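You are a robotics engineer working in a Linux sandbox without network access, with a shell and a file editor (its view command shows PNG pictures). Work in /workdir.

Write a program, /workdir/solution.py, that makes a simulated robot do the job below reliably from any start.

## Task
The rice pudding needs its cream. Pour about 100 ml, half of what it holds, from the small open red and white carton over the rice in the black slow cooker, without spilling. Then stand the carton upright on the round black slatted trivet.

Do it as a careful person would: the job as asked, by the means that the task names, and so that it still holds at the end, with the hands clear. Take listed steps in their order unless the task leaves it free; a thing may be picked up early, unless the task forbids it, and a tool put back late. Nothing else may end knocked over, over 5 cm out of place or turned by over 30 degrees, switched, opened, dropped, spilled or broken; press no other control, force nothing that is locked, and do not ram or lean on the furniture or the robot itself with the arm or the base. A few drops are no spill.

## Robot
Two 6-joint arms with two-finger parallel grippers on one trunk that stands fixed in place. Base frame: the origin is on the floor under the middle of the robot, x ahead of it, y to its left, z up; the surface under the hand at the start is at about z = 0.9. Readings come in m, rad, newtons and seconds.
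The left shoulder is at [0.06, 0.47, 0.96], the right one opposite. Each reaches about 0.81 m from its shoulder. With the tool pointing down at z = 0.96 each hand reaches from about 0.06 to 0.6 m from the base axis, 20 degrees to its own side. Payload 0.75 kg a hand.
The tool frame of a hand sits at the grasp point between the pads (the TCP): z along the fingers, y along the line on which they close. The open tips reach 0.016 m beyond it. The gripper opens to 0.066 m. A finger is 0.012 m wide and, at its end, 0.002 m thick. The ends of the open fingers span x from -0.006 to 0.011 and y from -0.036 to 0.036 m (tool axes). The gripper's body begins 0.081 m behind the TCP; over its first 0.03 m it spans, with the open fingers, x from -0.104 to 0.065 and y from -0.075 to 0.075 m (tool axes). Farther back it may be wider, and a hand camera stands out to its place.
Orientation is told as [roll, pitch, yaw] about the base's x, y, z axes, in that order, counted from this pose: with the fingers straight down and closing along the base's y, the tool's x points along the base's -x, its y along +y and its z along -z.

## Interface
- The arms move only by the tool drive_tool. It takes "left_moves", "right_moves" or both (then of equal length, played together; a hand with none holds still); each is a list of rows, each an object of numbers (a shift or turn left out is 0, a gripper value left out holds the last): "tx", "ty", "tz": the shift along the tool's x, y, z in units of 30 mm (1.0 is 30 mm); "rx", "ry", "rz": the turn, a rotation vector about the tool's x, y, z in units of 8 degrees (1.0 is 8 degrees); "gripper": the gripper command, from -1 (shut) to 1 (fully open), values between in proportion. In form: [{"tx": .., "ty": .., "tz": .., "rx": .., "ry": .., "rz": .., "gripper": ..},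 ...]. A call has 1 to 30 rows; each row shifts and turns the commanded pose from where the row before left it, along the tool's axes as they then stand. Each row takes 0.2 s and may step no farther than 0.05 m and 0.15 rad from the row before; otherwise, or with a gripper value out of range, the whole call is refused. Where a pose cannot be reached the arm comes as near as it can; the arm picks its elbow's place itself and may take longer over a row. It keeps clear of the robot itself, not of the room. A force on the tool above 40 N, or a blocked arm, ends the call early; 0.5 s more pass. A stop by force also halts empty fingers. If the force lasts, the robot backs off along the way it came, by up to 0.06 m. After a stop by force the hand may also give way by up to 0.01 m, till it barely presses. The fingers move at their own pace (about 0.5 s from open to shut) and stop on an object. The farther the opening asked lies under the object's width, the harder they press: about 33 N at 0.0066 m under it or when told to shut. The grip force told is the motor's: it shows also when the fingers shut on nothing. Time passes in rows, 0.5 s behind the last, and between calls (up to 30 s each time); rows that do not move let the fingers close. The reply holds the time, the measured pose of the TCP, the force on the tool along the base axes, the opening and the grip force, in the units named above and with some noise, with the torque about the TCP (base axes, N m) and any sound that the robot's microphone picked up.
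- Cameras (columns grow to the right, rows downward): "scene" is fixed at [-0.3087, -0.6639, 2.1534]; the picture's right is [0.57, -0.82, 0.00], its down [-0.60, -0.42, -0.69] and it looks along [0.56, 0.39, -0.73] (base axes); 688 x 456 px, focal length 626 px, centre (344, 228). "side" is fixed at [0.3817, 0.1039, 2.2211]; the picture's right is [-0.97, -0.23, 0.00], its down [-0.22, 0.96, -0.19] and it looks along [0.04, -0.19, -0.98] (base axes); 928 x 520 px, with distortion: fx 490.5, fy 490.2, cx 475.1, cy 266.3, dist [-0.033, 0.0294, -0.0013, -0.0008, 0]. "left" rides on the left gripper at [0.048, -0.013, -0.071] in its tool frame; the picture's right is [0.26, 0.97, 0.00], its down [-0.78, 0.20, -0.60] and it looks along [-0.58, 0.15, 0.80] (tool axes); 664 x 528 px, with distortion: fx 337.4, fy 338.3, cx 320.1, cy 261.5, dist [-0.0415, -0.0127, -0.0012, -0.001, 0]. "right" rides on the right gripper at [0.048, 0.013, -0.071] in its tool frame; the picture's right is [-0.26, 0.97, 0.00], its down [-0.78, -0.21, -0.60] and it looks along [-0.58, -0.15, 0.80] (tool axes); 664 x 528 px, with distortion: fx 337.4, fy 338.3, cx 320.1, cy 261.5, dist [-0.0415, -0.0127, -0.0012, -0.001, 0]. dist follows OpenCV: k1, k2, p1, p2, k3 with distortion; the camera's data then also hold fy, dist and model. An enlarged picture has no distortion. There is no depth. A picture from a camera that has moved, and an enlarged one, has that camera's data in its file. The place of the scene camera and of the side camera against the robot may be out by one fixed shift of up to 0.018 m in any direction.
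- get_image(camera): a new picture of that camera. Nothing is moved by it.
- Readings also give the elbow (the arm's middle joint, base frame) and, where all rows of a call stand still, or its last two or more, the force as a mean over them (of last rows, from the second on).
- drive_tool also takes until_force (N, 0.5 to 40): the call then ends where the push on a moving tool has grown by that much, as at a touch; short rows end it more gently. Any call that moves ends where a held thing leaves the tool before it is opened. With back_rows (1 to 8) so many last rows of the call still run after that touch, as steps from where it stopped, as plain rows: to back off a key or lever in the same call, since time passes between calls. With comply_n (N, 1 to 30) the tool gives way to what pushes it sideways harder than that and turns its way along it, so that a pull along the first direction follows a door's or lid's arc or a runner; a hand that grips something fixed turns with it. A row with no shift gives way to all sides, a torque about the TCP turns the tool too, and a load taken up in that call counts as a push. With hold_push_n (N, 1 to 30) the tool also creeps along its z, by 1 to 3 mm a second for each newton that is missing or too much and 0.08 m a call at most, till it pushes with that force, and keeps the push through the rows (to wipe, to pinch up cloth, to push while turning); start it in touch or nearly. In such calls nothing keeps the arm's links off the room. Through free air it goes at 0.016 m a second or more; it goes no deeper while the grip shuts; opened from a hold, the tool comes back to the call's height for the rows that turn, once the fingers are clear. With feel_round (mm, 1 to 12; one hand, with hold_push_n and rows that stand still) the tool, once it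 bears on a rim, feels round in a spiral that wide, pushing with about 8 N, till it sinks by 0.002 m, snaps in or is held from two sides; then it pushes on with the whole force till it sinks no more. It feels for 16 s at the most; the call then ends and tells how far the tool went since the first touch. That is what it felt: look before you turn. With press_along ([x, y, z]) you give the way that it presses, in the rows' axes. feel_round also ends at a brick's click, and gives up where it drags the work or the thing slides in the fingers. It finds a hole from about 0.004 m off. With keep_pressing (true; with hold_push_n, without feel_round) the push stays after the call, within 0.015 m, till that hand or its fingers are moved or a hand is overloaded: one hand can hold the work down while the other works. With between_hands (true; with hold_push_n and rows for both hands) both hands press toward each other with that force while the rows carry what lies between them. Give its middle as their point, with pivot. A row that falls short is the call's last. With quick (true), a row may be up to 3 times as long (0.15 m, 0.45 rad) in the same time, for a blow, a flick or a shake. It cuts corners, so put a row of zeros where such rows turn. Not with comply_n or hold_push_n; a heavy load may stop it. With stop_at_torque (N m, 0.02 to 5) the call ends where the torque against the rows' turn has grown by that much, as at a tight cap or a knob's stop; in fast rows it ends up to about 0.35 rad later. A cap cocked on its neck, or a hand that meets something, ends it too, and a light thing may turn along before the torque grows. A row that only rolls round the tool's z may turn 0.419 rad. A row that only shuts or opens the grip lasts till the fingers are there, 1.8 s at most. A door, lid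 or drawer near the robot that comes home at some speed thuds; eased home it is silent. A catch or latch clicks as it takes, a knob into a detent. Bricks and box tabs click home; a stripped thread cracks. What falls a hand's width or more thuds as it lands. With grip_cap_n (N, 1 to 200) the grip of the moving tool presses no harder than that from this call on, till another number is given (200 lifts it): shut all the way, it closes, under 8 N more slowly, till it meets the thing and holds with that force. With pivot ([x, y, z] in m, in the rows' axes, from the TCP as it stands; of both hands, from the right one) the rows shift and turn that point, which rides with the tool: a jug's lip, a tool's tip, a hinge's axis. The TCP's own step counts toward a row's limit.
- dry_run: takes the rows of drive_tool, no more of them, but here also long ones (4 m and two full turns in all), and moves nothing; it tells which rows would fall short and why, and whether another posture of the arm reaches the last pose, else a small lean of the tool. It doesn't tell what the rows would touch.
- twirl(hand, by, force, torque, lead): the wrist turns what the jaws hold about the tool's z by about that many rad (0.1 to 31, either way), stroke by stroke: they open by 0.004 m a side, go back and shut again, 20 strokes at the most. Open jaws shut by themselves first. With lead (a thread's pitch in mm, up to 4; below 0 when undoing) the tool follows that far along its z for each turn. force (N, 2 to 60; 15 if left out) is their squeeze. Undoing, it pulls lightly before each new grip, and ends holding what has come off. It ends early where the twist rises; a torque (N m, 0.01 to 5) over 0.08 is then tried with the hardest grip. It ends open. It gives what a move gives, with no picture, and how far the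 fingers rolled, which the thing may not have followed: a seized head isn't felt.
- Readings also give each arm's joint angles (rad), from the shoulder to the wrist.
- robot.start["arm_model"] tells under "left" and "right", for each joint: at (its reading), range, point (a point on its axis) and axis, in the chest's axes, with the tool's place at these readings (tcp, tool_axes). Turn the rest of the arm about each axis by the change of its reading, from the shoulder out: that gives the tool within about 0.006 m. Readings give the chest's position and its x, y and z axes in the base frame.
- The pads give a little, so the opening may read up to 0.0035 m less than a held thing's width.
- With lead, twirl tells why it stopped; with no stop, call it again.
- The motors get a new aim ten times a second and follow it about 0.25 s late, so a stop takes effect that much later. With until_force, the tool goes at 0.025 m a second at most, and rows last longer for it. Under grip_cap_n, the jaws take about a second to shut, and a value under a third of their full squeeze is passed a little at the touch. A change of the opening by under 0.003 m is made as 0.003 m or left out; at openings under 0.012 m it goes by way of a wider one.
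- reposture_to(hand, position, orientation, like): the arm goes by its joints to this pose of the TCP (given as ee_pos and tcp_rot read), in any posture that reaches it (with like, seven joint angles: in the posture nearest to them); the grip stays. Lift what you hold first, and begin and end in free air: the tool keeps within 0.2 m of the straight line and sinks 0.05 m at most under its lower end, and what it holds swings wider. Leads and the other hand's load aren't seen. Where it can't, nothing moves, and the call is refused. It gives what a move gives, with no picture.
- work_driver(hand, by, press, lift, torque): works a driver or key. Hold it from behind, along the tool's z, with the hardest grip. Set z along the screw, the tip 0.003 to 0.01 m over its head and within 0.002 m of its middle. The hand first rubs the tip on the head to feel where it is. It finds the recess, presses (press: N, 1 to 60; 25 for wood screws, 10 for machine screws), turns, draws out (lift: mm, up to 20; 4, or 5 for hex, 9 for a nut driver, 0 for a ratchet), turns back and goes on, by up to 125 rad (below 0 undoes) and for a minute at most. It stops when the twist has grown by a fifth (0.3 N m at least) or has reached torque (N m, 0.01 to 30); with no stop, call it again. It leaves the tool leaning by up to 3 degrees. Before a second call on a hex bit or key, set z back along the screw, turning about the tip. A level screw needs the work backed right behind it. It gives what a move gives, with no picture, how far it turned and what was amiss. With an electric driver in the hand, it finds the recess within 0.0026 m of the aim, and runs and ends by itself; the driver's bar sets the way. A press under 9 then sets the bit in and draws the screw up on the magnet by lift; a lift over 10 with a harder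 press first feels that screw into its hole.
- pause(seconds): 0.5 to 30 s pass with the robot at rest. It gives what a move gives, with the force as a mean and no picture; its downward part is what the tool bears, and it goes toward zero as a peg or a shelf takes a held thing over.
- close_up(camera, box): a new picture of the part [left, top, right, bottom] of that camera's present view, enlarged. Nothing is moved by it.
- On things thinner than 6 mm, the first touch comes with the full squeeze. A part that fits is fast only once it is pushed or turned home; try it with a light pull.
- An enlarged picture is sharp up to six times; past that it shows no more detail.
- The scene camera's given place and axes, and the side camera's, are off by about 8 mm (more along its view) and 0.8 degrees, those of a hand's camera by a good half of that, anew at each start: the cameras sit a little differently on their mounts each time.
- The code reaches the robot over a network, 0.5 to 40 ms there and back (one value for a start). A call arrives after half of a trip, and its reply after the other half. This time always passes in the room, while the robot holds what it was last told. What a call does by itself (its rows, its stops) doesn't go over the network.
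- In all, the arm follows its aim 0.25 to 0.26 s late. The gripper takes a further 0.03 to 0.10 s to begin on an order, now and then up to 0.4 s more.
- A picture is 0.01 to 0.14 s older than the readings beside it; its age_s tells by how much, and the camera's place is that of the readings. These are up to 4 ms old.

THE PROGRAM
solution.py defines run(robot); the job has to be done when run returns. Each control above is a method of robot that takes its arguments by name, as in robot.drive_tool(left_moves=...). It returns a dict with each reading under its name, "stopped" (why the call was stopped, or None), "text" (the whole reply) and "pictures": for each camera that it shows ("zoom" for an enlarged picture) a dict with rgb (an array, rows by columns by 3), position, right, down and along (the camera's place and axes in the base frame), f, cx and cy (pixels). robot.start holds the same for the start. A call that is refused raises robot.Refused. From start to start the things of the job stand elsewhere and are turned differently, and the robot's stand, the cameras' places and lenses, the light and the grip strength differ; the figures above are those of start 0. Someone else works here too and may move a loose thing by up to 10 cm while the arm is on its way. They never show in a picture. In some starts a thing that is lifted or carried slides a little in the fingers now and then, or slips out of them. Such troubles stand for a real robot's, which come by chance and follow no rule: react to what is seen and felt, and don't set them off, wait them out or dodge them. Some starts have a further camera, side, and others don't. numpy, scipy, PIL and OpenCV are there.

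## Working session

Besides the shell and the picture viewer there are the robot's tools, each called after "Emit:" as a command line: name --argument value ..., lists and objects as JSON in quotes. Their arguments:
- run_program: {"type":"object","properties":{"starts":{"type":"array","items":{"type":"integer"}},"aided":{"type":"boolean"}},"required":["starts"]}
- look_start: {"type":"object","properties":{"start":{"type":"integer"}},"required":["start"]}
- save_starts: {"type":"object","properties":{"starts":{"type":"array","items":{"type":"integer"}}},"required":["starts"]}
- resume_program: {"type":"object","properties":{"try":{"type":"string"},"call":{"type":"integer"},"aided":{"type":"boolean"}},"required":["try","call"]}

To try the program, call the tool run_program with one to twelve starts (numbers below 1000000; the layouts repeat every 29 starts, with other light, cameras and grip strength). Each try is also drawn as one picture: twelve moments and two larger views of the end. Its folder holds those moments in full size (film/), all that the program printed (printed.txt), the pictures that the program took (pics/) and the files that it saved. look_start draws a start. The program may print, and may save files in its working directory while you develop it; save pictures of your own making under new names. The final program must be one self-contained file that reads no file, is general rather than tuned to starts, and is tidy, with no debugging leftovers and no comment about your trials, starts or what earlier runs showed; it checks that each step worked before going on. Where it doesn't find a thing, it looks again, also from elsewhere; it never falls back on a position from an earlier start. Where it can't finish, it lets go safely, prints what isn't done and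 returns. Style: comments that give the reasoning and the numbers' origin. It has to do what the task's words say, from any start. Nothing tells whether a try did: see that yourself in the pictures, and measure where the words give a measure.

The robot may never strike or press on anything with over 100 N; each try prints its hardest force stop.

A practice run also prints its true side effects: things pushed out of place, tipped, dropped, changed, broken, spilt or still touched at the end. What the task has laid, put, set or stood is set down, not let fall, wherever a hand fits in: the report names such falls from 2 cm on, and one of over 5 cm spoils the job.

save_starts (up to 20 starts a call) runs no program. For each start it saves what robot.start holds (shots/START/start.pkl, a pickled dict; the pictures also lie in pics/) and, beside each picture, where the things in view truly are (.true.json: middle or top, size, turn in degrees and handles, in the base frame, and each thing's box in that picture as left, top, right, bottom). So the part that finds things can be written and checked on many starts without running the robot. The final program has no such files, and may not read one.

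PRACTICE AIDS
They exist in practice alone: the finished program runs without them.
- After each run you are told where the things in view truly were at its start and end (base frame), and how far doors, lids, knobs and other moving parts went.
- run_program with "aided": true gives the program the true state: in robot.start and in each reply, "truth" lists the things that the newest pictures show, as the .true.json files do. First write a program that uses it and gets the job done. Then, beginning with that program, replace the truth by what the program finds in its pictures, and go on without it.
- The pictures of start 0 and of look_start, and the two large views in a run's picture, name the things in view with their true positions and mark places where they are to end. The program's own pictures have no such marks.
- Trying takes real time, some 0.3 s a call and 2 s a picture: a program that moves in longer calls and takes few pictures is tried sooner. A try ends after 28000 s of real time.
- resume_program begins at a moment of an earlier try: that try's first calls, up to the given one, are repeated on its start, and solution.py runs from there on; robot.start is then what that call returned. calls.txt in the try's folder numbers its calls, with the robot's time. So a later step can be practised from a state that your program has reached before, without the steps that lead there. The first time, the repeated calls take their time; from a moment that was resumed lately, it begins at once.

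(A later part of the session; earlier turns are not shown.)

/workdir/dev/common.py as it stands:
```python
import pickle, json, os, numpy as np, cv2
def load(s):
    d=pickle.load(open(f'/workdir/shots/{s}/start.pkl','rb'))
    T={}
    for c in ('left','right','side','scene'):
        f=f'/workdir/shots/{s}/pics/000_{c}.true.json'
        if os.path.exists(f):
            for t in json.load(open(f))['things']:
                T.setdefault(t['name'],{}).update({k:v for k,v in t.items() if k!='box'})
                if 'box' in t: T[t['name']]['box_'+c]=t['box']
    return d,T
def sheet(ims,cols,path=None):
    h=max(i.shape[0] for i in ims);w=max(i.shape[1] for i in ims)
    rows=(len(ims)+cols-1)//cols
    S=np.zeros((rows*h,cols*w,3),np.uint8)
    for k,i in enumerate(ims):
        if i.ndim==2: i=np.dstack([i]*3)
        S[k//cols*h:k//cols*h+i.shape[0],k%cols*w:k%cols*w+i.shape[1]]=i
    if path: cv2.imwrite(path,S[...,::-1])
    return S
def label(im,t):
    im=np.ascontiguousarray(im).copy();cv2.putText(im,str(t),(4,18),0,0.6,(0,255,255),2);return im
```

View /workdir/dev/a.png

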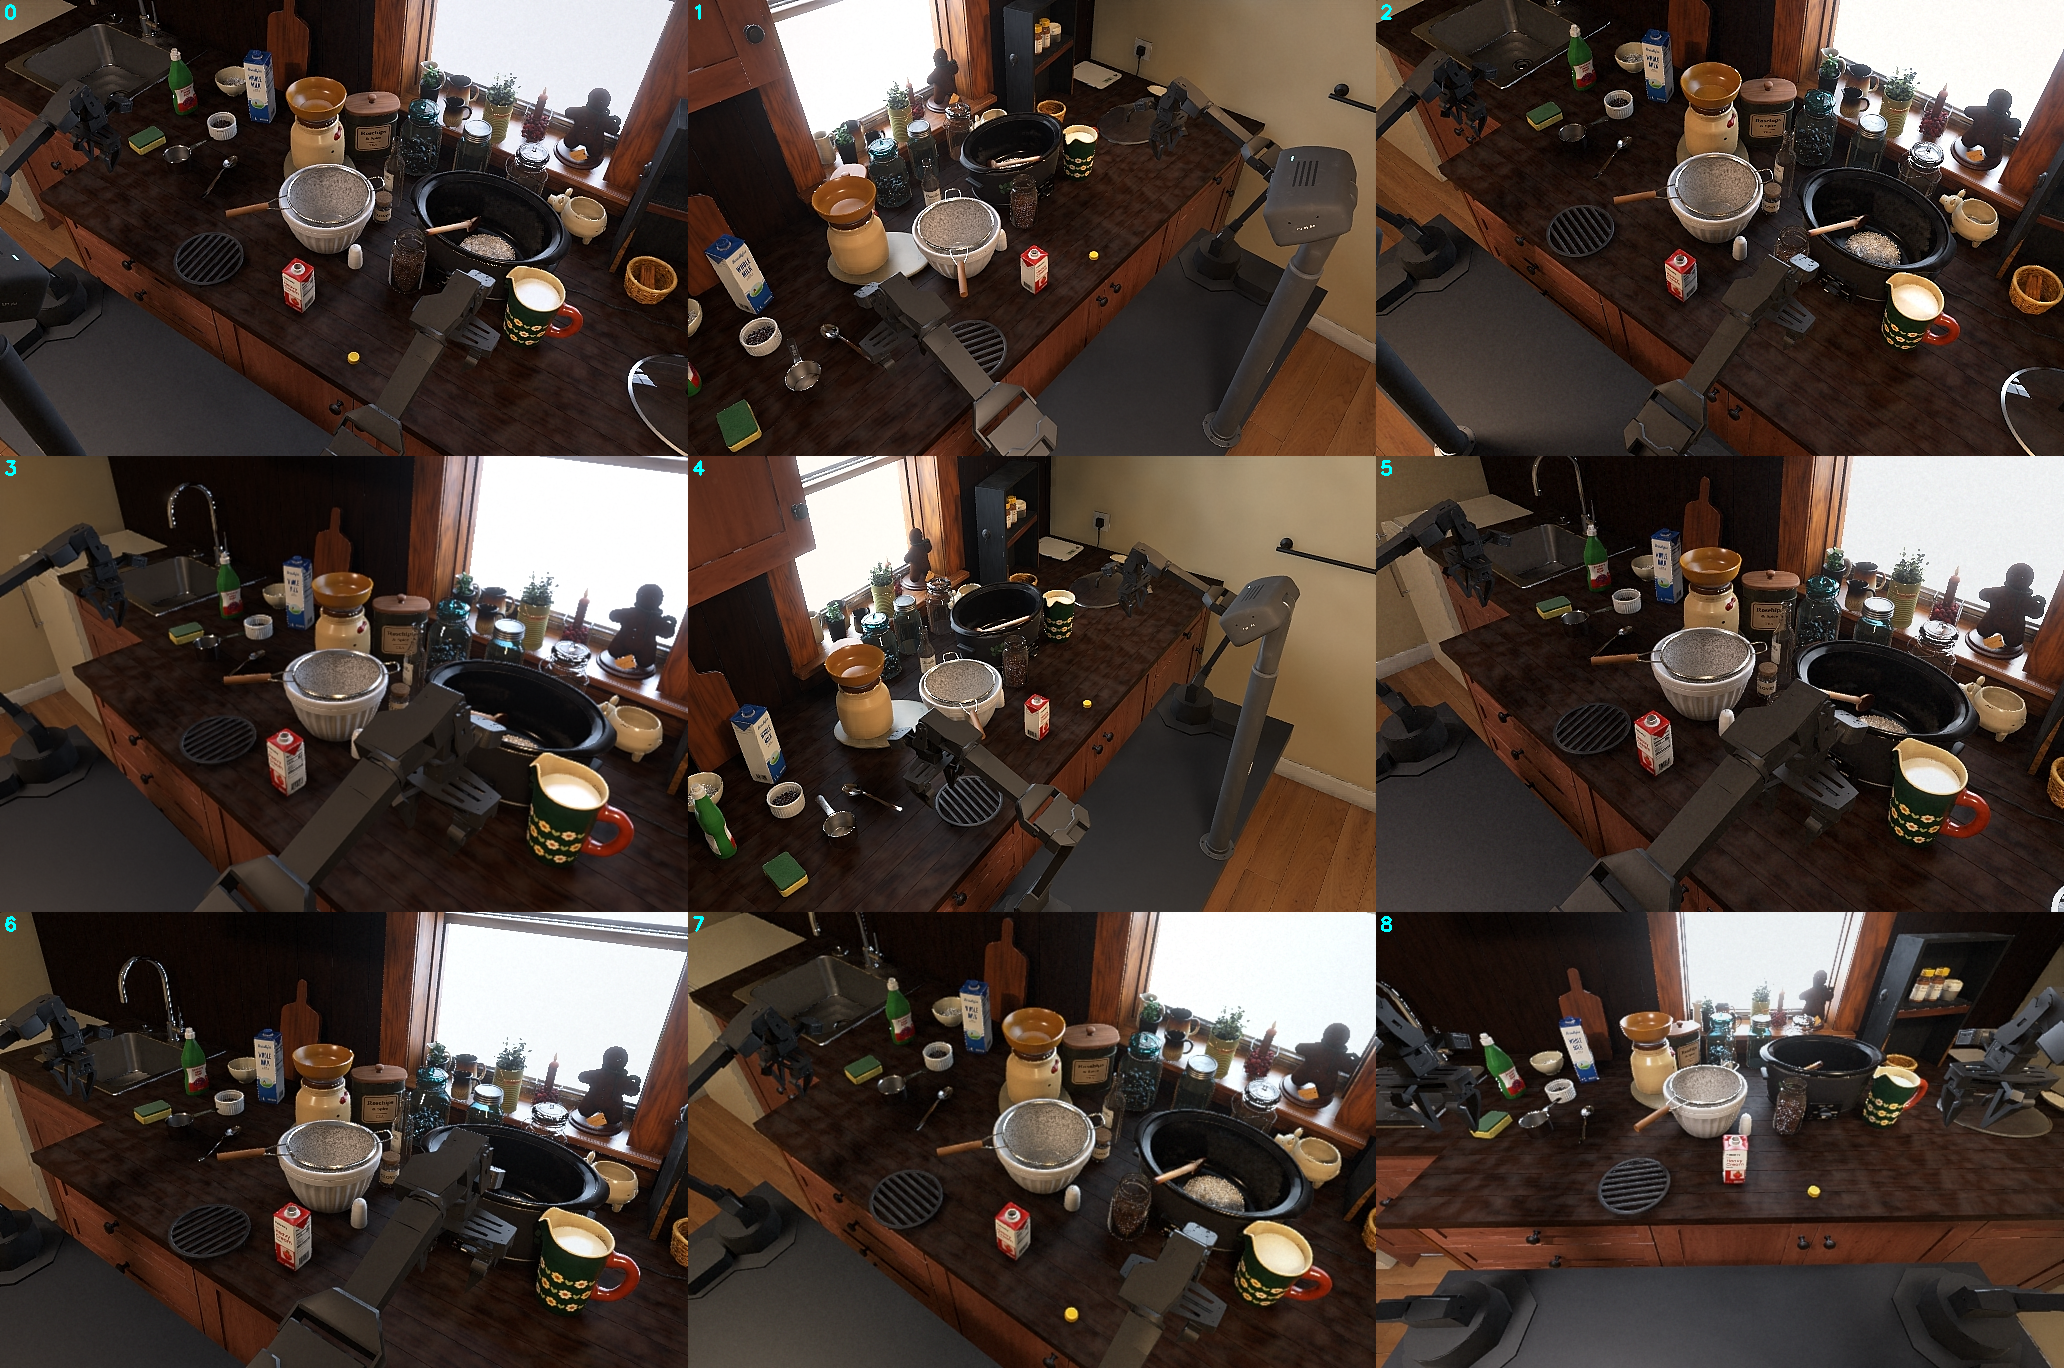

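```bash
cd /workdir; cat > dev/base.py <<'E'
import numpy as np, cv2, pickle
from scipy.spatial.transform import Rotation as Rot
R0=np.diag([-1.,1.,-1.])
def pose(r,h):
    return np.array(r[h+'_ee_pos']),Rot.from_euler('xyz',r[h+'_tcp_rot']).as_matrix()@R0
def proj(pic,P):
    d=np.atleast_2d(P)-pic['position']
    z=d@pic['along'];x=d@pic['right']/z;y=d@pic['down']/z
    if 'dist' in pic:
        k1,k2,p1,p2,k3=pic['dist'];r2=x*x+y*y;k=1+k1*r2+k2*r2*r2
        x,y=x*k+2*p1*x*y+p2*(r2+2*x*x),y*k+p1*(r2+2*y*y)+2*p2*x*y
    return np.c_[pic['cx']+pic['f']*x,pic['cy']+pic.get('fy',pic['f'])*y]
def toolR(az,pitch,roll=0):
    "tool z at azimuth az, pitch below horizontal; roll 0: tool x below"
    az,pitch,roll=np.radians([az,pitch,roll])
    z=np.array([np.cos(az)*np.cos(pitch),np.sin(az)*np.cos(pitch),-np.sin(pitch)])
    y=np.array([-np.sin(az),np.cos(az),0]);x=np.cross(y,z)
    return np.c_[x,y,z]@Rot.from_rotvec([0,0,roll]).as_matrix()
class Arm:
    def __init__(s,robot,h):
        s.robot=robot;s.h=h;s.p,s.R=pose(robot.start,h);s.g=1;s.r=robot.start
    def rows(s,way,g=None):
        out=[];p,R=s.p,s.R
        for q,Q in way:
            t=R.T@(q-p)/0.03;w=Rot.from_matrix(R.T@Q).as_rotvec()/np.radians(8)
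            row=dict(zip(('tx','ty','tz','rx','ry','rz'),map(float,np.r_[t,w])))
            if g is not None: row['gripper']=g
            out.append(row);p,R=q,Q
        return out
    def line(s,p,R,v=0.03,w=0.1):
        p=np.array(p,float);rv=Rot.from_matrix(R@s.R.T).as_rotvec()
        n=int(max(1,np.ceil(np.linalg.norm(p-s.p)/v),np.ceil(np.linalg.norm(rv)/w)))
        return [(s.p+(p-s.p)*k/n,Rot.from_rotvec(rv*k/n).as_matrix()@s.R) for k in range(1,n+1)]
    def follow(s,way,g=None,**kw):
        for i in range(0,len(way),30):
            s.r=s.robot.drive_tool(**{s.h+'_moves':s.rows(way[i:i+30],g)},**kw)
            s.p,s.R=way[i:i+30][-1]
            p,R=pose(s.r,s.h)
            print('t',s.r['time'],'cmd',s.p.round(4),'err mm',((p-s.p)*1000).round(1),'deg',np.degrees(Rot.from_matrix(R@s.R.T).as_rotvec()).round(1),'F',s.r[s.h+'_ft_force'],s.r[s.h+'_torque'],'w',s.r[s.h+'_grip_width'],s.r[s.h+'_grasp_force'],s.r['stopped'])
        return s.r
    def go(s,p,R,v=0.03,w=0.1,g=None,**kw):
        return s.follow(s.line(p,R,v,w),g,**kw)
E
cat dev/base.py > solution.py; cat >> solution.py <<'E'
def run(robot):
    print(robot.start.get('truth'))
    for cam in ('scene','side'):
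        pic=robot.start['pictures'][cam]
        for P,h in (([0.39,-0.05,0.97],45),([0.75,-0.35,1.0],90)):
            u,v=proj(pic,P)[0]
            r=robot.close_up(camera=cam,box=[int(u-h),int(v-h),int(u+h),int(v+h)])
            print(r['text'],{k:(v if k!='rgb' else v.shape) for k,v in r['pictures']['zoom'].items()})
    a=Arm(robot,'right')
    r=a.go([0.39,-0.22,1.12],toolR(90,45))
    print(r['text'],r.keys(),r['pictures'].keys())
    robot.get_image(camera='right')
    r=a.go([0.39,-0.16,1.03],toolR(90,25))
    r=robot.get_image(camera='right');print(r['text'],r.keys())
    r=a.go([0.39,-0.16,1.03],toolR(90,25))
    r=a.go([0.39,-0.16,1.03],toolR(90,25))
    r=a.go([0.39,-0.16,1.1],toolR(90,25))
    r=a.go([0.39,-0.16,1.14],toolR(90,25,180),w=0.14)
    r=robot.get_image(camera='right')
    r=a.go([0.39,-0.14,1.05],toolR(90,30,180),w=0.14)
    r=robot.get_image(camera='right')
    r=robot.get_image(camera='scene')
    print(r.get('truth'))
    r=robot.dry_run(right_moves=a.rows([(np.array([0.38,0.29,1.0]),toolR(67,20))]));print(r)
E
```

```text
(no output)
```

Emit:
run_program --starts '[0]' --aided true

```text
start 0: the program ran to its end; ended at 15 s after 17 calls; force stops 0; side effects: none; picture: runs/003_start0/film.png
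truly, at the start (base frame, m): heavy cream carton middle [0.39, -0.05, 0.966], turned -90.0 degrees; stoneware crock middle [0.75, -0.35, 1.008], turned -90.0 degrees; trivet middle [0.356, 0.221, 0.909], turned 5.0 degrees; lid middle [0.33, -0.25, 0.905], turned -90.0 degrees; stoneware jug middle [0.62, -0.556, 0.993], turned 94.0 degrees; measuring cup middle [0.62, 0.54, 0.926], turned -15.0 degrees; slow cooker dial middle [0.603, -0.35, 0.943], turned to 0.0 degrees (shut 0.0, open 180.0); cinnamon sugar jar middle [0.594, -0.23, 0.981], turned -90.0 degrees; spoon middle [0.61, 0.42, 0.909], turned 10.0 degrees; top drawer middle [0.495, 0.475, 0.778], slid to 0.0 (shut 0.0, open 0.465)
truly, at the end (base frame, m): heavy cream carton middle [0.39, -0.05, 0.966], turned -90.0 degrees; stoneware crock middle [0.75, -0.35, 1.008], turned -90.0 degrees; trivet middle [0.356, 0.221, 0.909], turned 5.0 degrees; lid middle [0.33, -0.25, 0.905], turned -90.0 degrees; salt shaker middle [0.566, -0.094, 0.935], turned -90.0 degrees; cinnamon sugar jar middle [0.594, -0.23, 0.981], turned -90.0 degrees; mesh strainer middle [0.57, 0.059, 1.018], turned -38.0 degrees; mixing bowl middle [0.611, 0.026, 0.974], turned -90.0 degrees; slow cooker dial middle [0.603, -0.35, 0.943], turned to 0.0 degrees (shut 0.0, open 180.0); wooden spoon middle [0.702, -0.29, 1.042], turned -5.0 degrees; cork stopper middle [0.747, -0.061, 0.974], turned -60.0 degrees; measuring cup middle [0.62, 0.54, 0.926], turned -15.0 degrees; spice jar middle [0.747, -0.061, 0.937], turned -60.0 degrees; slow cooker middle [0.749, -0.35, 0.983], turned -90.0 degrees; spoon middle [0.61, 0.42, 0.909], turned 10.0 degrees; top drawer middle [0.495, 0.475, 0.778], slid to 0.0 (shut 0.0, open 0.465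)
truly, parts that move: slow cooker dial turns from 0 (shut) to 180 (open) degrees: 0 at the start, 0 to 0 on the way, 0 at the end; top drawer slides from 0 (shut) to 465 (open) mm: 0 at the start, 0 to 0 on the way, 0 at the end
 the last pose from here)', 'truth': [{'name': 'heavy cream carton', 'centre': [0.39, -0.05, 0.966], 'size': [0.057, 0.057, 0.133], 'yaw': -90.0, 'tilt': 0, 'foot_top_z': [0.9, 1.033]}, {'name': 'stoneware crock', 'centre': [0.75, -0.35, 1.008], 'size': [0.4, 0.287, 0.153], 'yaw': -90.0, 'tilt': 0, 'foot_top_z': [0.932, 1.085]}, {'name': 'trivet', 'centre': [0.356, 0.221, 0.909], 'size': [0.18, 0.18, 0.018], 'yaw': 5.0, 'tilt': 0, 'foot_top_z': [0.9, 0.918]}, {'name': 'lid', 'centre': [0.33, -0.25, 0.905], 'size': [0.027, 0.027, 0.011], 'yaw': -90.0, 'tilt': 0, 'foot_top_z': [0.9, 0.911]}, {'name': 'salt shaker', 'centre': [0.566, -0.094, 0.935], 'size': [0.038, 0.038, 0.07], 'yaw': -90.0, 'tilt': 0, 'foot_top_z': [0.9, 0.97]}, {'name': 'cinnamon sugar jar', 'centre': [0.594, -0.23, 0.981], 'size': [0.087, 0.087, 0.163], 'yaw': -90.0, 'tilt': 0, 'foot_top_z': [0.9, 1.063]}, {'name': 'mesh strainer', 'centre': [0.57, 0.059, 1.018], 'size': [0.409, 0.208, 0.085], 'yaw': -38.0, 'tilt': 0, 'foot_top_z': [0.975, 1.061]}, {'name': 'mixing bowl', 'centre': [0.611, 0.026, 0.974], 'size': [0.244, 0.24, 0.149], 'yaw': -90.0, 'tilt': 0, 'foot_top_z': [0.9, 1.049]}, {'name': 'slow cooker dial', 'centre': [0.603, -0.35, 0.943], 'handles': [[0.596, -0.35, 0.943]], 'moves': 'turns', 'axis': [1.0, 0.0, 0.0], 'pivot': [0.612, -0.35, 0.943], 'now': 0.0, 'shut_open': [0.0, 180.0]}, {'name': 'wooden spoon', 'centre': [0.702, -0.29, 1.042], 'size': [0.335, 0.049, 0.014], 'yaw': -5.0, 'tilt': 96, 'foot_top_z': [0.928, 1.156]}, {'name': 'cork stopper', 'centre': [0.747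, -0.061, 0.974], 'size': [0.048, 0.048, 0.018], 'yaw': -60.0, 'tilt': 0, 'foot_top_z': [0.965, 0.983]}, {'name': 'measuring cup', 'centre': [0.62, 0.54, 0.926], 'size': [0.165, 0.078, 0.052], 'yaw': -15.0, 'tilt': 0, 'foot_top_z': [0.9, 0.952], 'handles': [[0.667, 0.527, 0.95]]}, {'name': 'spice jar', 'centre': [0.747, -0.061, 0.937], 'size': [0.049, 0.049, 0.074], 'yaw': -60.0, 'tilt': 0, 'foot_top_z': [0.9, 0.974]}, {'name': 'slow cooker', 'centre': [0.749, -0.35, 0.983], 'size': [0.378, 0.274, 0.166], 'yaw': -90.0, 'tilt': 0, 'foot_top_z': [0.9, 1.066]}, {'name': 'spoon', 'centre': [0.61, 0.42, 0.909], 'size': [0.189, 0.039, 0.018], 'yaw': 10.0, 'tilt': 0, 'foot_top_z': [0.9, 0.918], 'handles': [[0.584, 0.415, 0.908]]}, {'name': 'top drawer', 'centre': [0.495, 0.475, 0.778], 'handles': [[0.268, 0.475, 0.796]], 'moves': 'slides', 'axis': [-1.0, 0.0, 0.0], 'now': 0.0, 'shut_open': [0.0, 0.465]}], 'pictures': {}}
```

```bash
cd /workdir; ls -R runs/003_start0; cut -c1-700 runs/003_start0/printed.txt | grep -v "^\[{'name" ; cat runs/003_start0/calls.txt | cut -c1-200
```

```text
runs/003_start0:
calls.txt
film
film.png
pics
printed.txt
solution.py

runs/003_start0/film:
00_0s.png
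01_0s.png
02_6s.png
03_6s.png
04_6s.png
05_13s.png
06_13s.png
07_15s.png
08_15s.png
09_15s.png
10_15s.png
11_15s.png

runs/003_start0/pics:
000_left.json
000_left.png
000_right.json
000_right.png
000_scene.json
000_scene.png
000_side.json
000_side.png
001_zoom.json
001_zoom.png
002_zoom.json
002_zoom.png
003_zoom.json
003_zoom.png
004_zoom.json
004_zoom.png
006_right.json
006_right.png
009_right.json
009_right.png
015_right.json
015_right.png
017_right.json
017_right.png
018_scene.json
018_scene.png
5.07 times; it has an f, cx and cy of its own {'position': array([-0.3087, -0.6639,  2.1534]), 'right': array([ 0.5729, -0.8196,  0.    ]), 'down': array([-0.5961, -0.4167, -0.6863]), 'along': array([ 0.5625,  0.3932, -0.7273]), 'f': 3173.9, 'cx': 566.9, 'cy': -65.9, 'age_s': 0.076, 'rgb': (456, 688, 3)}
2.53 times; it has an f, cx and cy of its own {'position': array([-0.3087, -0.6639,  2.1534]), 'right': array([ 0.5729, -0.8196,  0.    ]), 'down': array([-0.5961, -0.4167, -0.6863]), 'along': array([ 0.5625,  0.3932, -0.7273]), 'f': 1586.9, 'cx': -10.7, 'cy': 200.1, 'age_s': 0.076, 'rgb': (456, 688, 3)}
5.74 times; it has an f, cx and cy of its own {'position': array([0.3817, 0.1039, 2.2211]), 'right': array([-0.9738, -0.2274,  0.    ]), 'down': array([-0.2231,  0.9556, -0.1923]), 'along': array([ 0.0437, -0.1872, -0.9813]), 'f': 2816.2, 'cx': 406.7, 'cy': 53.5, 'age_s': 0.062, 'rgb': (518, 928, 3)}
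2.86 times; it has an f, cx and cy of its own {'position': array([0.3817, 0.1039, 2.2211]), 'right': array([-0.9738, -0.2274,  0.    ]), 'down': array([-0.2231,  0.9556, -0.1923]), 'along': array([ 0.0437, -0.1872, -0.9813]), 'f': 1404.2, 'cx': 743.3, 'cy': 564.9, 'age_s': 0.082, 'rgb': (518, 928, 3)}
t 4.2 cmd [ 0.39 -0.22  1.12] err mm [-0.6 -3.9 -1.9] deg [-0.9  0.2 -0.6] F [-14.3, -3.9, -8.8] [-0.05, -0.28, -0.27] w 0.0661 0.0 None
time: 4.2
left_ee_pos: [0.3005, 0.4695, 1.1578]
left_tcp_rot: [0.0, 0.007, 0.002]
left_ft_force: [0.8, -0.2, 0.4]
left_torque: [0.07, 0.04, 0.02]
left_grip_width: 0.0661
left_grasp_force: 0.2
left_joint angles: [0.002, -0.335, 0.0, 1.585, 0.0, 1.901, 0.002]
left_elbow: [0.0171, 0.4699, 1.2631]
right_ee_pos: [0.3894, -0.2239, 1.1181]
right_tcp_rot: [0.005, -0.77, 1.557]
right_ft_force: [-14.3, -3.9, -8.8]
right_torque: [-0.05, -0.28, -0.27]
right_grip_width: 0.0661
right_grasp_force: 0.0
right_joint angles: [0.314, -0.047, 0.0, 1.621, 0.744, 1.346, -1.333]
right_elbow: [0.103, -0.4562, 1.2619]
right joints allow a turn about the tool's z of: [4.363, -1.571]
chest position: [-0.0, -0.0, 0.9602]
chest axes: [[1.0, 0.0, 0.0], [0.0, 1.0, 0.0], [0.0, 0.0, 1.0]] dict_keys(['stopped', 'text', 'time', 'left_ee_pos', 'left_tcp_rot', 'left_ft_force', 'left_torque', 'left_grip_width', 'left_grasp_force', 'left_joint angles', 'left_elbow', 'right_ee_pos', 'right_tcp_rot', 'right_ft_force', 'right_torque', 'right_grip_width', 'right_grasp_force', 'right_joint angles', 'right_elbow', "right joints allow a turn about the tool's z of", 'chest position', 'chest axes', 'truth', 'pictures']) dict_keys([])
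t 5.6 cmd [ 0.39 -0.16  1.03] err mm [ 1.9 -0.5  5.5] deg [-0.7 -1.1  0. ] F [3.2, -0.4, 6.1] [-0.03, 0.14, 0.33] w 0.0661 0.2 None
taken dict_keys(['stopped', 'text', 'taken', 'truth', 'pictures'])
t 6.3 cmd [ 0.39 -0.16  1.03] err mm [2.2 0.1 4.3] deg [-0.4 -0.7 -0.2] F [2.7, -0.9, 7.3] [-0.15, 0.01, 0.11] w 0.0661 0.0 None
t 7.0 cmd [ 0.39 -0.16  1.03] err mm [2.1 0.1 4. ] deg [-0.4 -0.7 -0.2] F [2.4, -0.1, 6.1] [-0.11, -0.02, 0.11] w 0.0661 0.0 None
t 8.1 cmd [ 0.39 -0.16  1.1 ] err mm [  1.6   0.  -17.7] deg [-1.2  1.8 -0.2] F [0.6, 1.0, -9.0] [0.06, -0.14, -0.35] w 0.0661 0.0 None
t 13.2 cmd [ 0.39 -0.16  1.14] err mm [  5.1   1.8 -17.6] deg [-1.2  1.8  0. ] F [0.5, -0.3, -8.9] [0.16, 0.08, 0.03] w 0.0661 0.1 None
t 14.5 cmd [ 0.39 -0.14  1.05] err mm [ 2.3 -1.9  2.4] deg [-0.4 -0.6  0. ] F [1.6, 0.0, 5.9] [-0.11, 0.13, 0.33] w 0.0661 0.1 None
{'stopped': None, 'text': 'right hand would fall short: row 1 (row 1: joint 2 at its end (1 is at the shoulder); short by 0.059 m and 0.384 rad; no clear posture reaches the last pose from here)', 'right hand would fall short': 'row 1 (row 1: joint 2 at its end (1 is at the shoulder); short by 0.059 m and 0.384 rad; no clear posture reaches the last pose from here)', 'truth': [{'name': 'heavy cream carton', 'centre': [0.39, -0.05, 0.966], 'size': [0.057, 0.057, 0.133], 'yaw': -90.0, 'tilt': 0, 'foot_top_z': [0.9, 1.033]}, {'name': 'stoneware crock', 'centre': [0.75, -0.35, 1.008], 'size': [0.4, 0.287, 0.153], 'yaw': -90.0, 'tilt': 0, 'foot_top_z': [0.932, 1.085]}, {'name': 'trivet', 'centre'
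1 0.1 s close_up
2 0.1 s close_up
3 0.1 s close_up
4 0.1 s close_up
5 4.2 s drive_tool
6 4.2 s get_image
7 5.6 s drive_tool
8 5.6 s get_image
9 6.3 s drive_tool
10 7.0 s drive_tool
11 8.1 s drive_tool
12 13.2 s drive_tool
13 13.2 s get_image
14 14.5 s drive_tool
15 14.5 s get_image
16 14.6 s get_image
17 14.6 s dry_run
```

```bash
cd /workdir/dev; python3 -c "
from common import *
R='../runs/003_start0/pics/'
L=lambda n:cv2.imread(R+n+'.png')[...,::-1]
sheet([L('001_zoom'),L('002_zoom'),L('003_zoom')[:,120:808],L('004_zoom')[:,120:808]],2,'a.png')
sheet([L('006_right'),L('009_right'),L('015_right'),L('017_right'),L('018_scene')],3,'b.png')
"
```

```text
(no output)
```

View /workdir/dev/a.png

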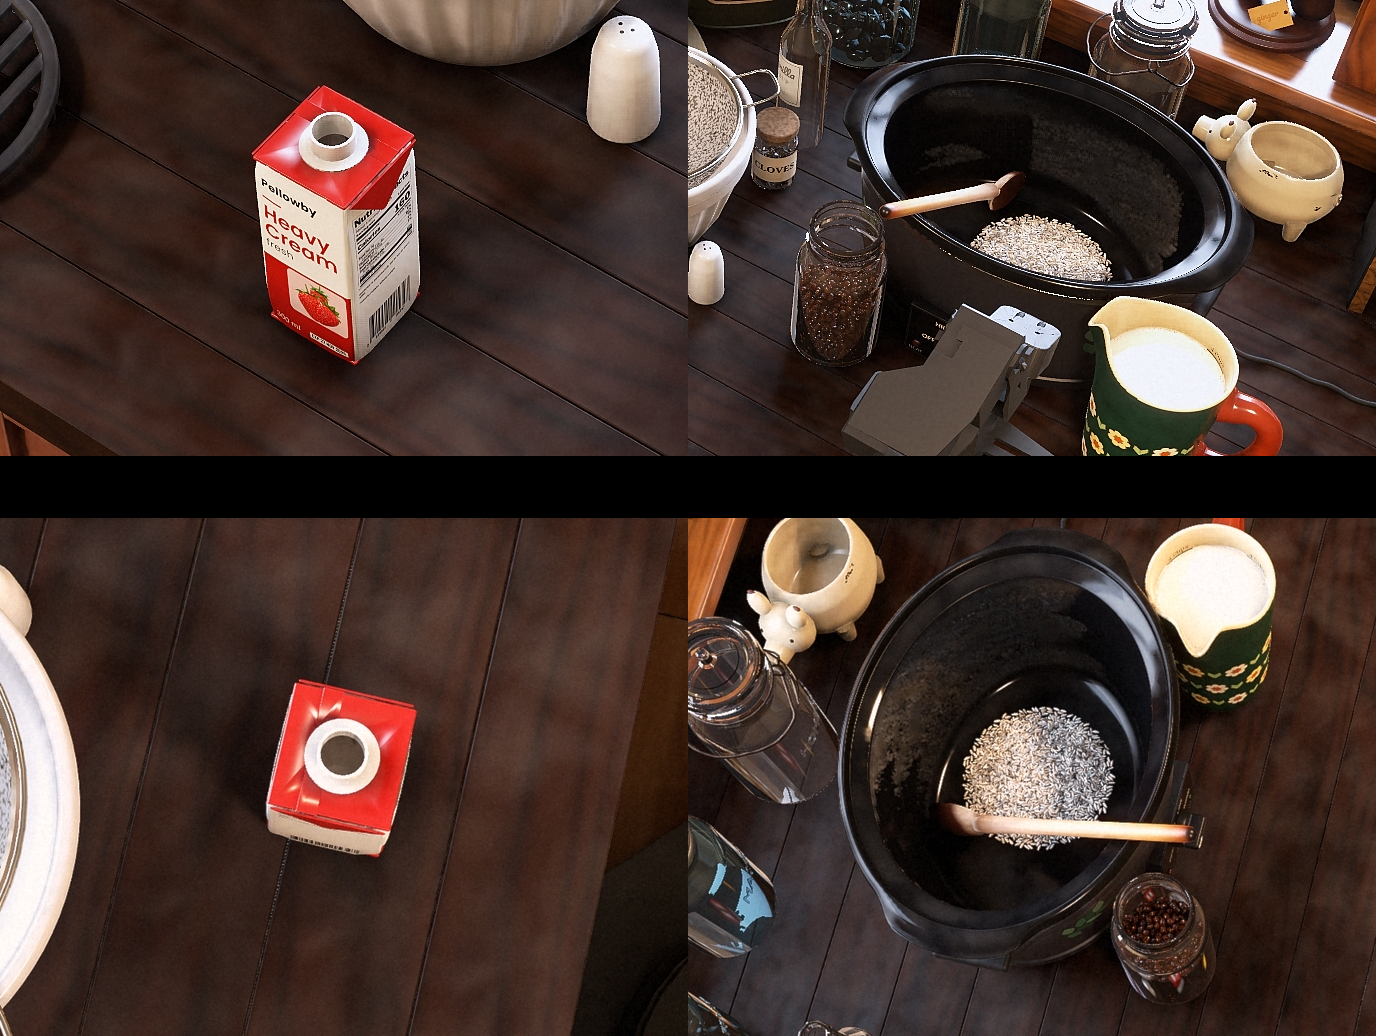

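View /workdir/dev/b.png

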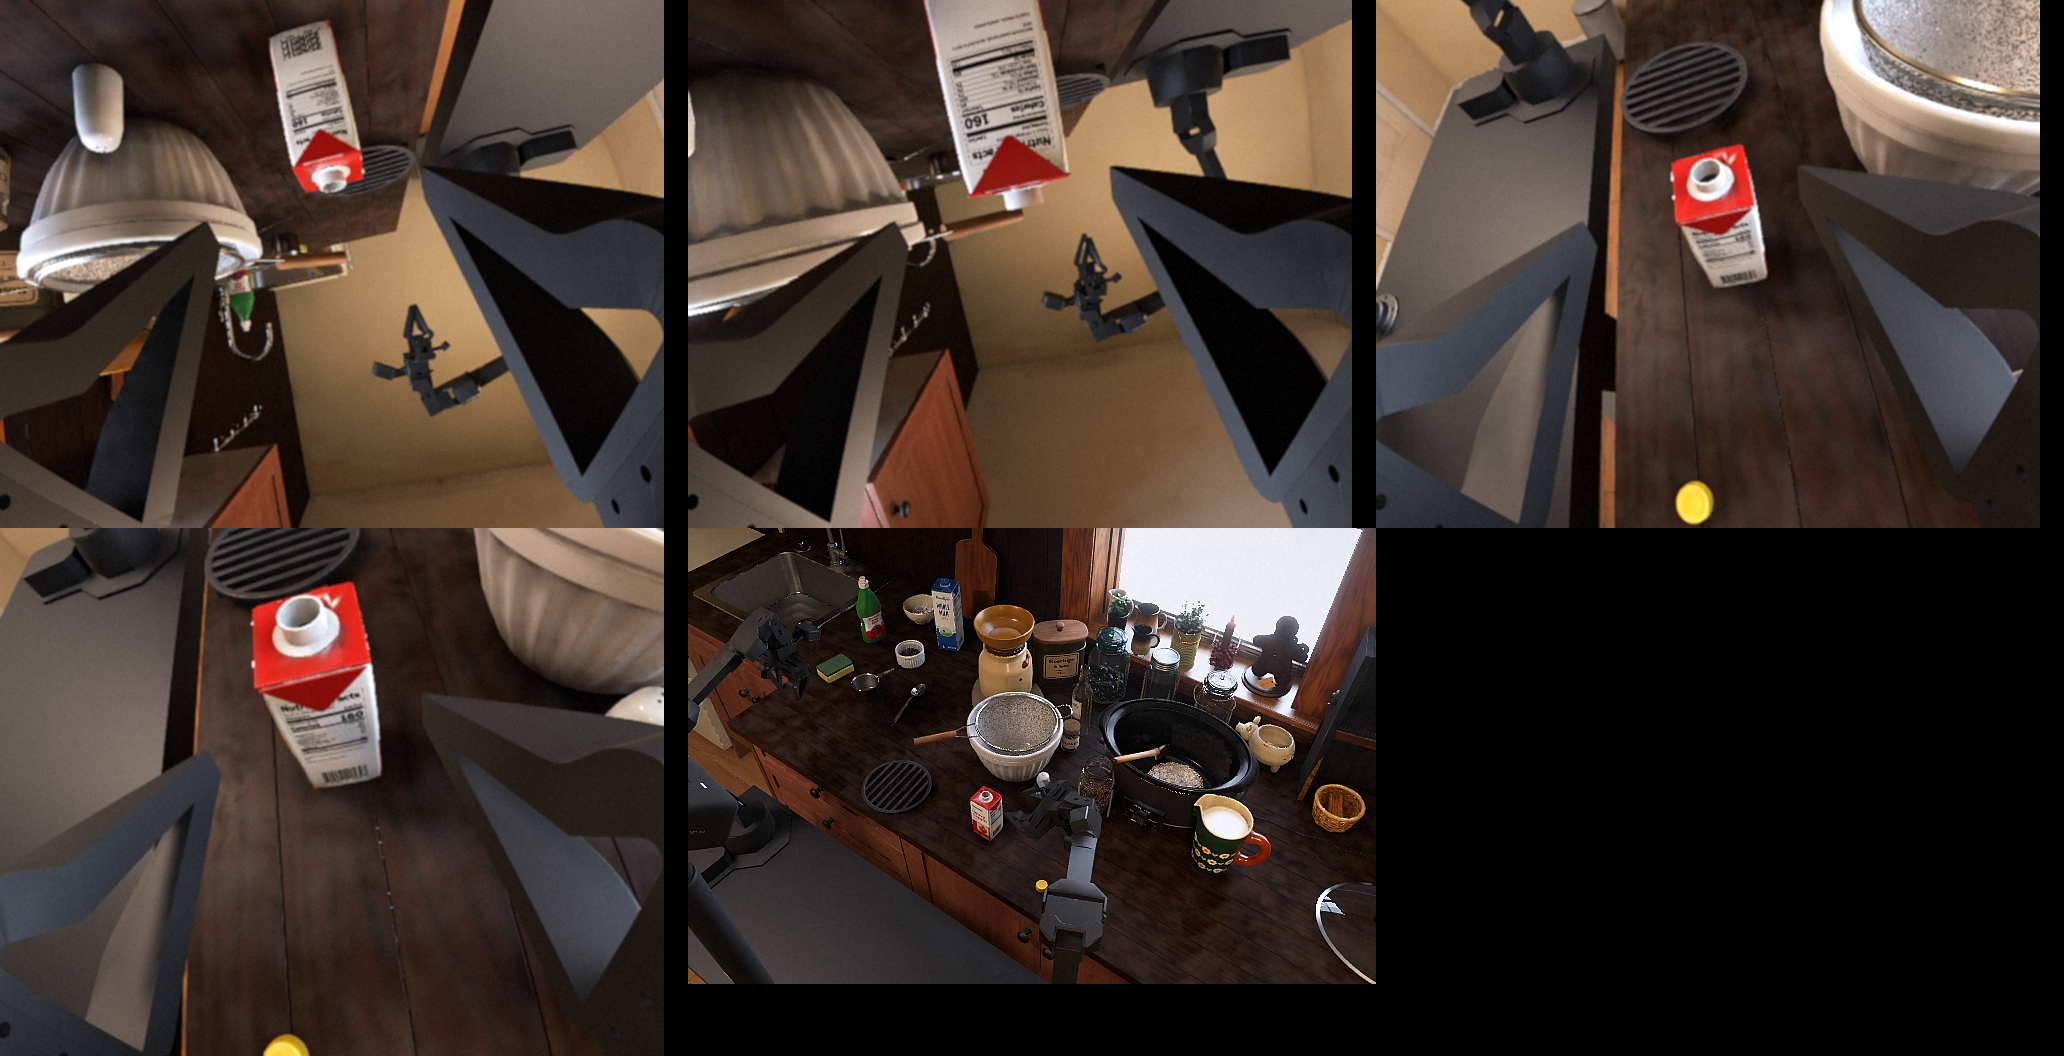

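```bash
cd /workdir/dev; cat > kin.py <<'E'
from base import *
class Kin:
    def __init__(s,start,h):
        m=start['arm_model'][h];idx=[0,1,3,4,5,6];c=np.array(start['chest position'])
        s.at=np.array(m['at'])[idx];s.rng=np.array(m['range'])[idx]
        s.pt=np.array(m['point'])[idx]+c;s.ax=np.array(m['axis'])[idx];s.ax/=np.linalg.norm(s.ax,axis=1)[:,None]
        s.tcp=np.array(m['tcp'])+c;s.R=np.array(m['tool_axes']).T
    def fk(s,q):
        R=np.eye(3);t=np.zeros(3);P=[];A=[]
        for i in range(6):
            P.append(R@s.pt[i]+t);A.append(R@s.ax[i])
            Q=Rot.from_rotvec(s.ax[i]*(q[i]-s.at[i])).as_matrix()
            t=t+R@(s.pt[i]-Q@s.pt[i]);R=R@Q
        p=R@s.tcp+t;P=np.array(P);A=np.array(A)
        return p,R@s.R,np.r_[np.cross(A,p-P).T,A.T],P
    def ik(s,p,R,q):
        q=np.array(q,float)
        for _ in range(100):
            a,B,J,_=s.fk(q);e=np.r_[p-a,Rot.from_matrix(R@B.T).as_rotvec()]
            if np.linalg.norm(e)<1e-5: break
            d=np.linalg.solve(J.T@J+1e-4*np.eye(6),J.T@e);d*=min(1,0.3/np.abs(d).max())
            q=np.clip(q+d,s.rng[:,0],s.rng[:,1])
        return q,np.linalg.norm(e[:3]),np.linalg.norm(e[3:])
E
cat > t1.py <<'E'
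from common import *;from kin import *
def pic(run,n):
    p={k:(np.array(v) if isinstance(v,list) else v) for k,v in json.load(open(f'../runs/{run}/pics/{n}.json')).items()};p['rgb']=cv2.imread(f'../runs/{run}/pics/{n}.png')[...,::-1].copy();return p
ims=[]
for n in('006_right','009_right','015_right','017_right'):
    p=pic('003_start0',n);im=p['rgb']
    for z in(0.9,1.02):
        c=np.array([[0.39+a*.0275,-0.05+b*.0275,z] for a,b in((1,1),(1,-1),(-1,-1),(-1,1))])
        cv2.polylines(im,[proj(p,c).astype(np.int32)],True,(0,255,0))
    a=np.linspace(0,6.28,40)
    cv2.polylines(im,[proj(p,np.c_[0.356+.09*np.cos(a),0.221+.09*np.sin(a),0.918+0*a]).astype(np.int32)],True,(0,255,0))
    ims.append(im)
sheet(ims,2,'a.png')
d,T=load(0);k=Kin(d,'right')
print(k.fk([0.314,-0.047,1.621,0.744,1.346,-1.333])[0])
E
python3 t1.py
```

```text
[ 0.38967849 -0.22423444  1.11830956]
```

View /workdir/dev/a.png

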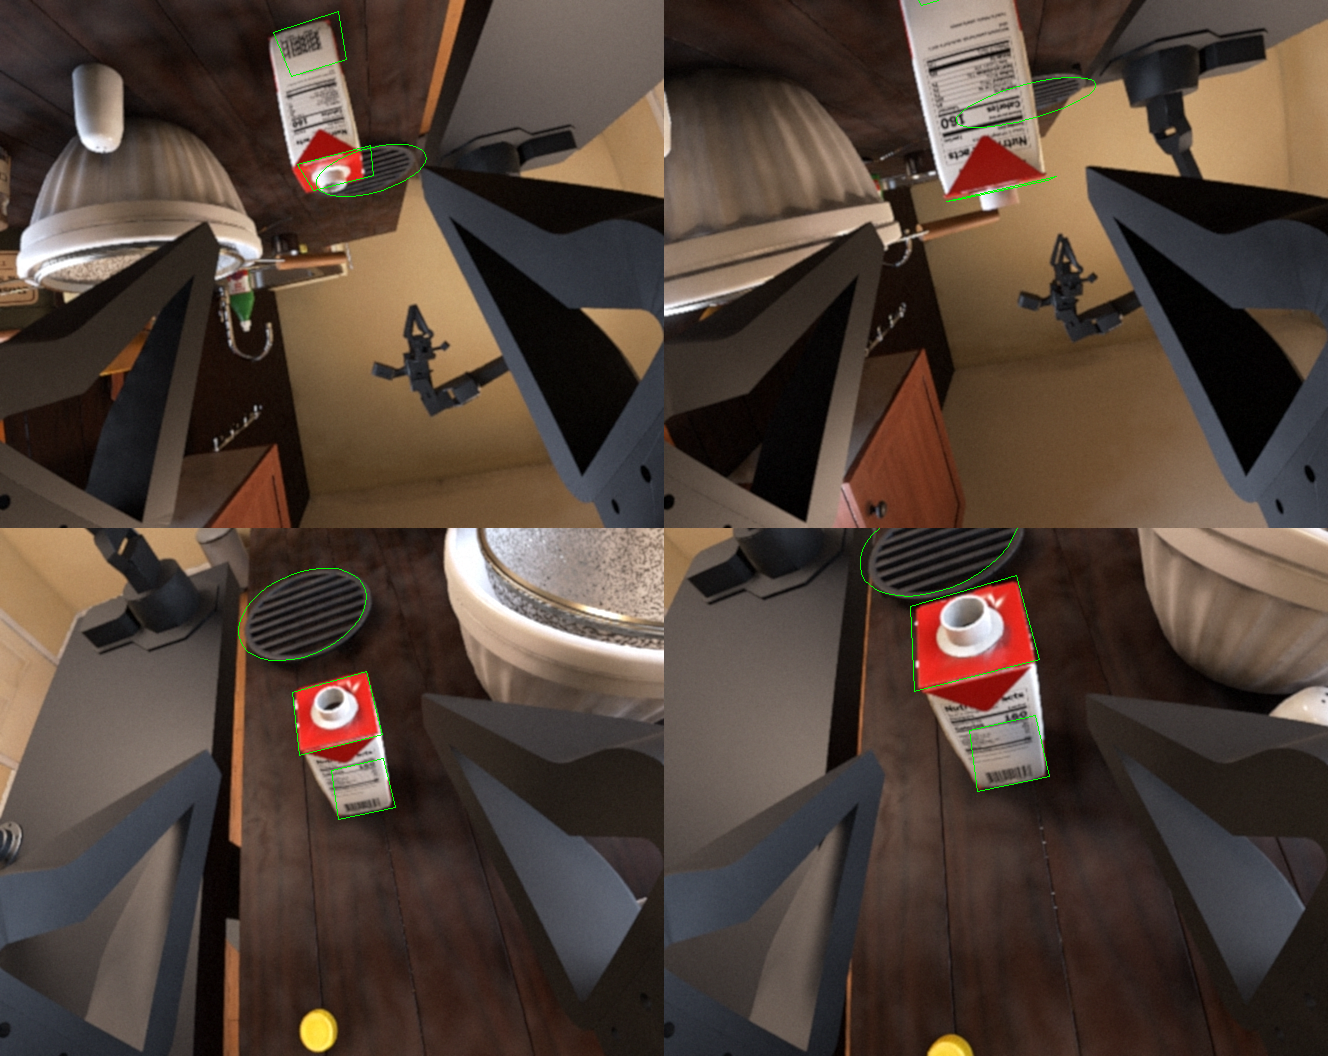

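```bash
cd /workdir; cat dev/base.py > solution.py; cat >> solution.py <<'E'
def zoom(robot,pic,cam,P,half):
    u,v=proj(pic,P)[0];h=half*pic['f']/((np.array(P)-pic['position'])@pic['along'])
    H,W=pic['rgb'].shape[:2];w=h*W/H
    return robot.close_up(camera=cam,box=[int(max(0,u-w)),int(max(0,v-h)),int(min(W,u+w)),int(min(H,v+h))])
def weigh(robot,a,p,R):
    for d in(0.04,-0.04,0.04,-0.04):
        a.go(np.array(p)+[0,0,d],R);a.go(p,R,v=0.01)
        r=robot.pause(seconds=2);print('   WEIGH',d,r['right_ee_pos'],r['right_ft_force'],r['right_torque'],r['right_joint angles'])
def run(robot):
    a=Arm(robot,'right');l=Arm(robot,'left')
    a.go([0.39,-0.22,1.16],toolR(90,45))
    G=toolR(90,32,180)
    a.go([0.39,-0.16,1.14],G,w=0.14)
    W=([0.55,-0.43,1.26],toolR(15,32,180))
    a.go(*W);weigh(robot,a,*W)
    a.go([0.39,-0.16,1.14],G)
    r=a.go([0.388,-0.11,1.0],G)
    robot.get_image(camera='right')
    robot.close_up(camera='right',box=[150,0,480,260])
    r=a.go([0.388,-0.045,0.965],G,v=0.01)
    robot.get_image(camera='right')
    a.go(a.p,G,g=-1,grip_cap_n=15)
    robot.get_image(camera='right')
    a.go(a.p+[0,0,0.05],G,v=0.01)
    robot.get_image(camera='right')
    a.go([0.39,-0.2,1.22],G,v=0.02)
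    a.go(*W,v=0.02,w=0.07);weigh(robot,a,*W)
    l.go([0.35,0.3,1.3],toolR(-50,30))
    l.go([0.35,0.3,1.3],toolR(-50,30,180),w=0.14)
    l.go([0.47,0.0,1.3],toolR(-50,10,180))
    lp=robot.get_image(camera='left')['pictures']['left']
    psi=15;ax=np.array([np.cos(np.radians(psi)),np.sin(np.radians(psi)),0])
    U=toolR(psi,32,180);lip=np.array([0.75,-0.38,1.22])
    def at(t):
        Q=Rot.from_rotvec(-ax*np.radians(t)).as_matrix()
        return lip-Q@np.array([0,0,0.065])+[0,0,0.09*max(0,np.cos(np.radians(t)))**2],Q@U
    a.go(*at(0),v=0.02)
    a.follow([at(t) for t in range(3,61,3)])
    for t in range(63,94,3):
        a.follow([at(t-1.5),at(t)])
        r=robot.pause(seconds=1.5)
        print('TILT',t,r['right_tcp_rot'],r['right_ft_force'],[x for x in r['text'].split('\n') if 'sound' in x or 'hear' in x])
        zoom(robot,lp,'left',[0.75,-0.37,1.1],0.18)
        zoom(robot,robot.start['pictures']['scene'],'scene',[0.75,-0.37,1.1],0.18)
    robot.get_image(camera='right')
    a.follow([at(t) for t in range(90,-1,-5)])
    a.go(*W,v=0.02,w=0.07);weigh(robot,a,*W)
    r=zoom(robot,robot.start['pictures']['side'],'side',[0.75,-0.35,0.95],0.13)
    print([t for t in r['truth'] if 'carton' in t['name'] or 'crock' in t['name']])
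E
```

```text
(no output)
```

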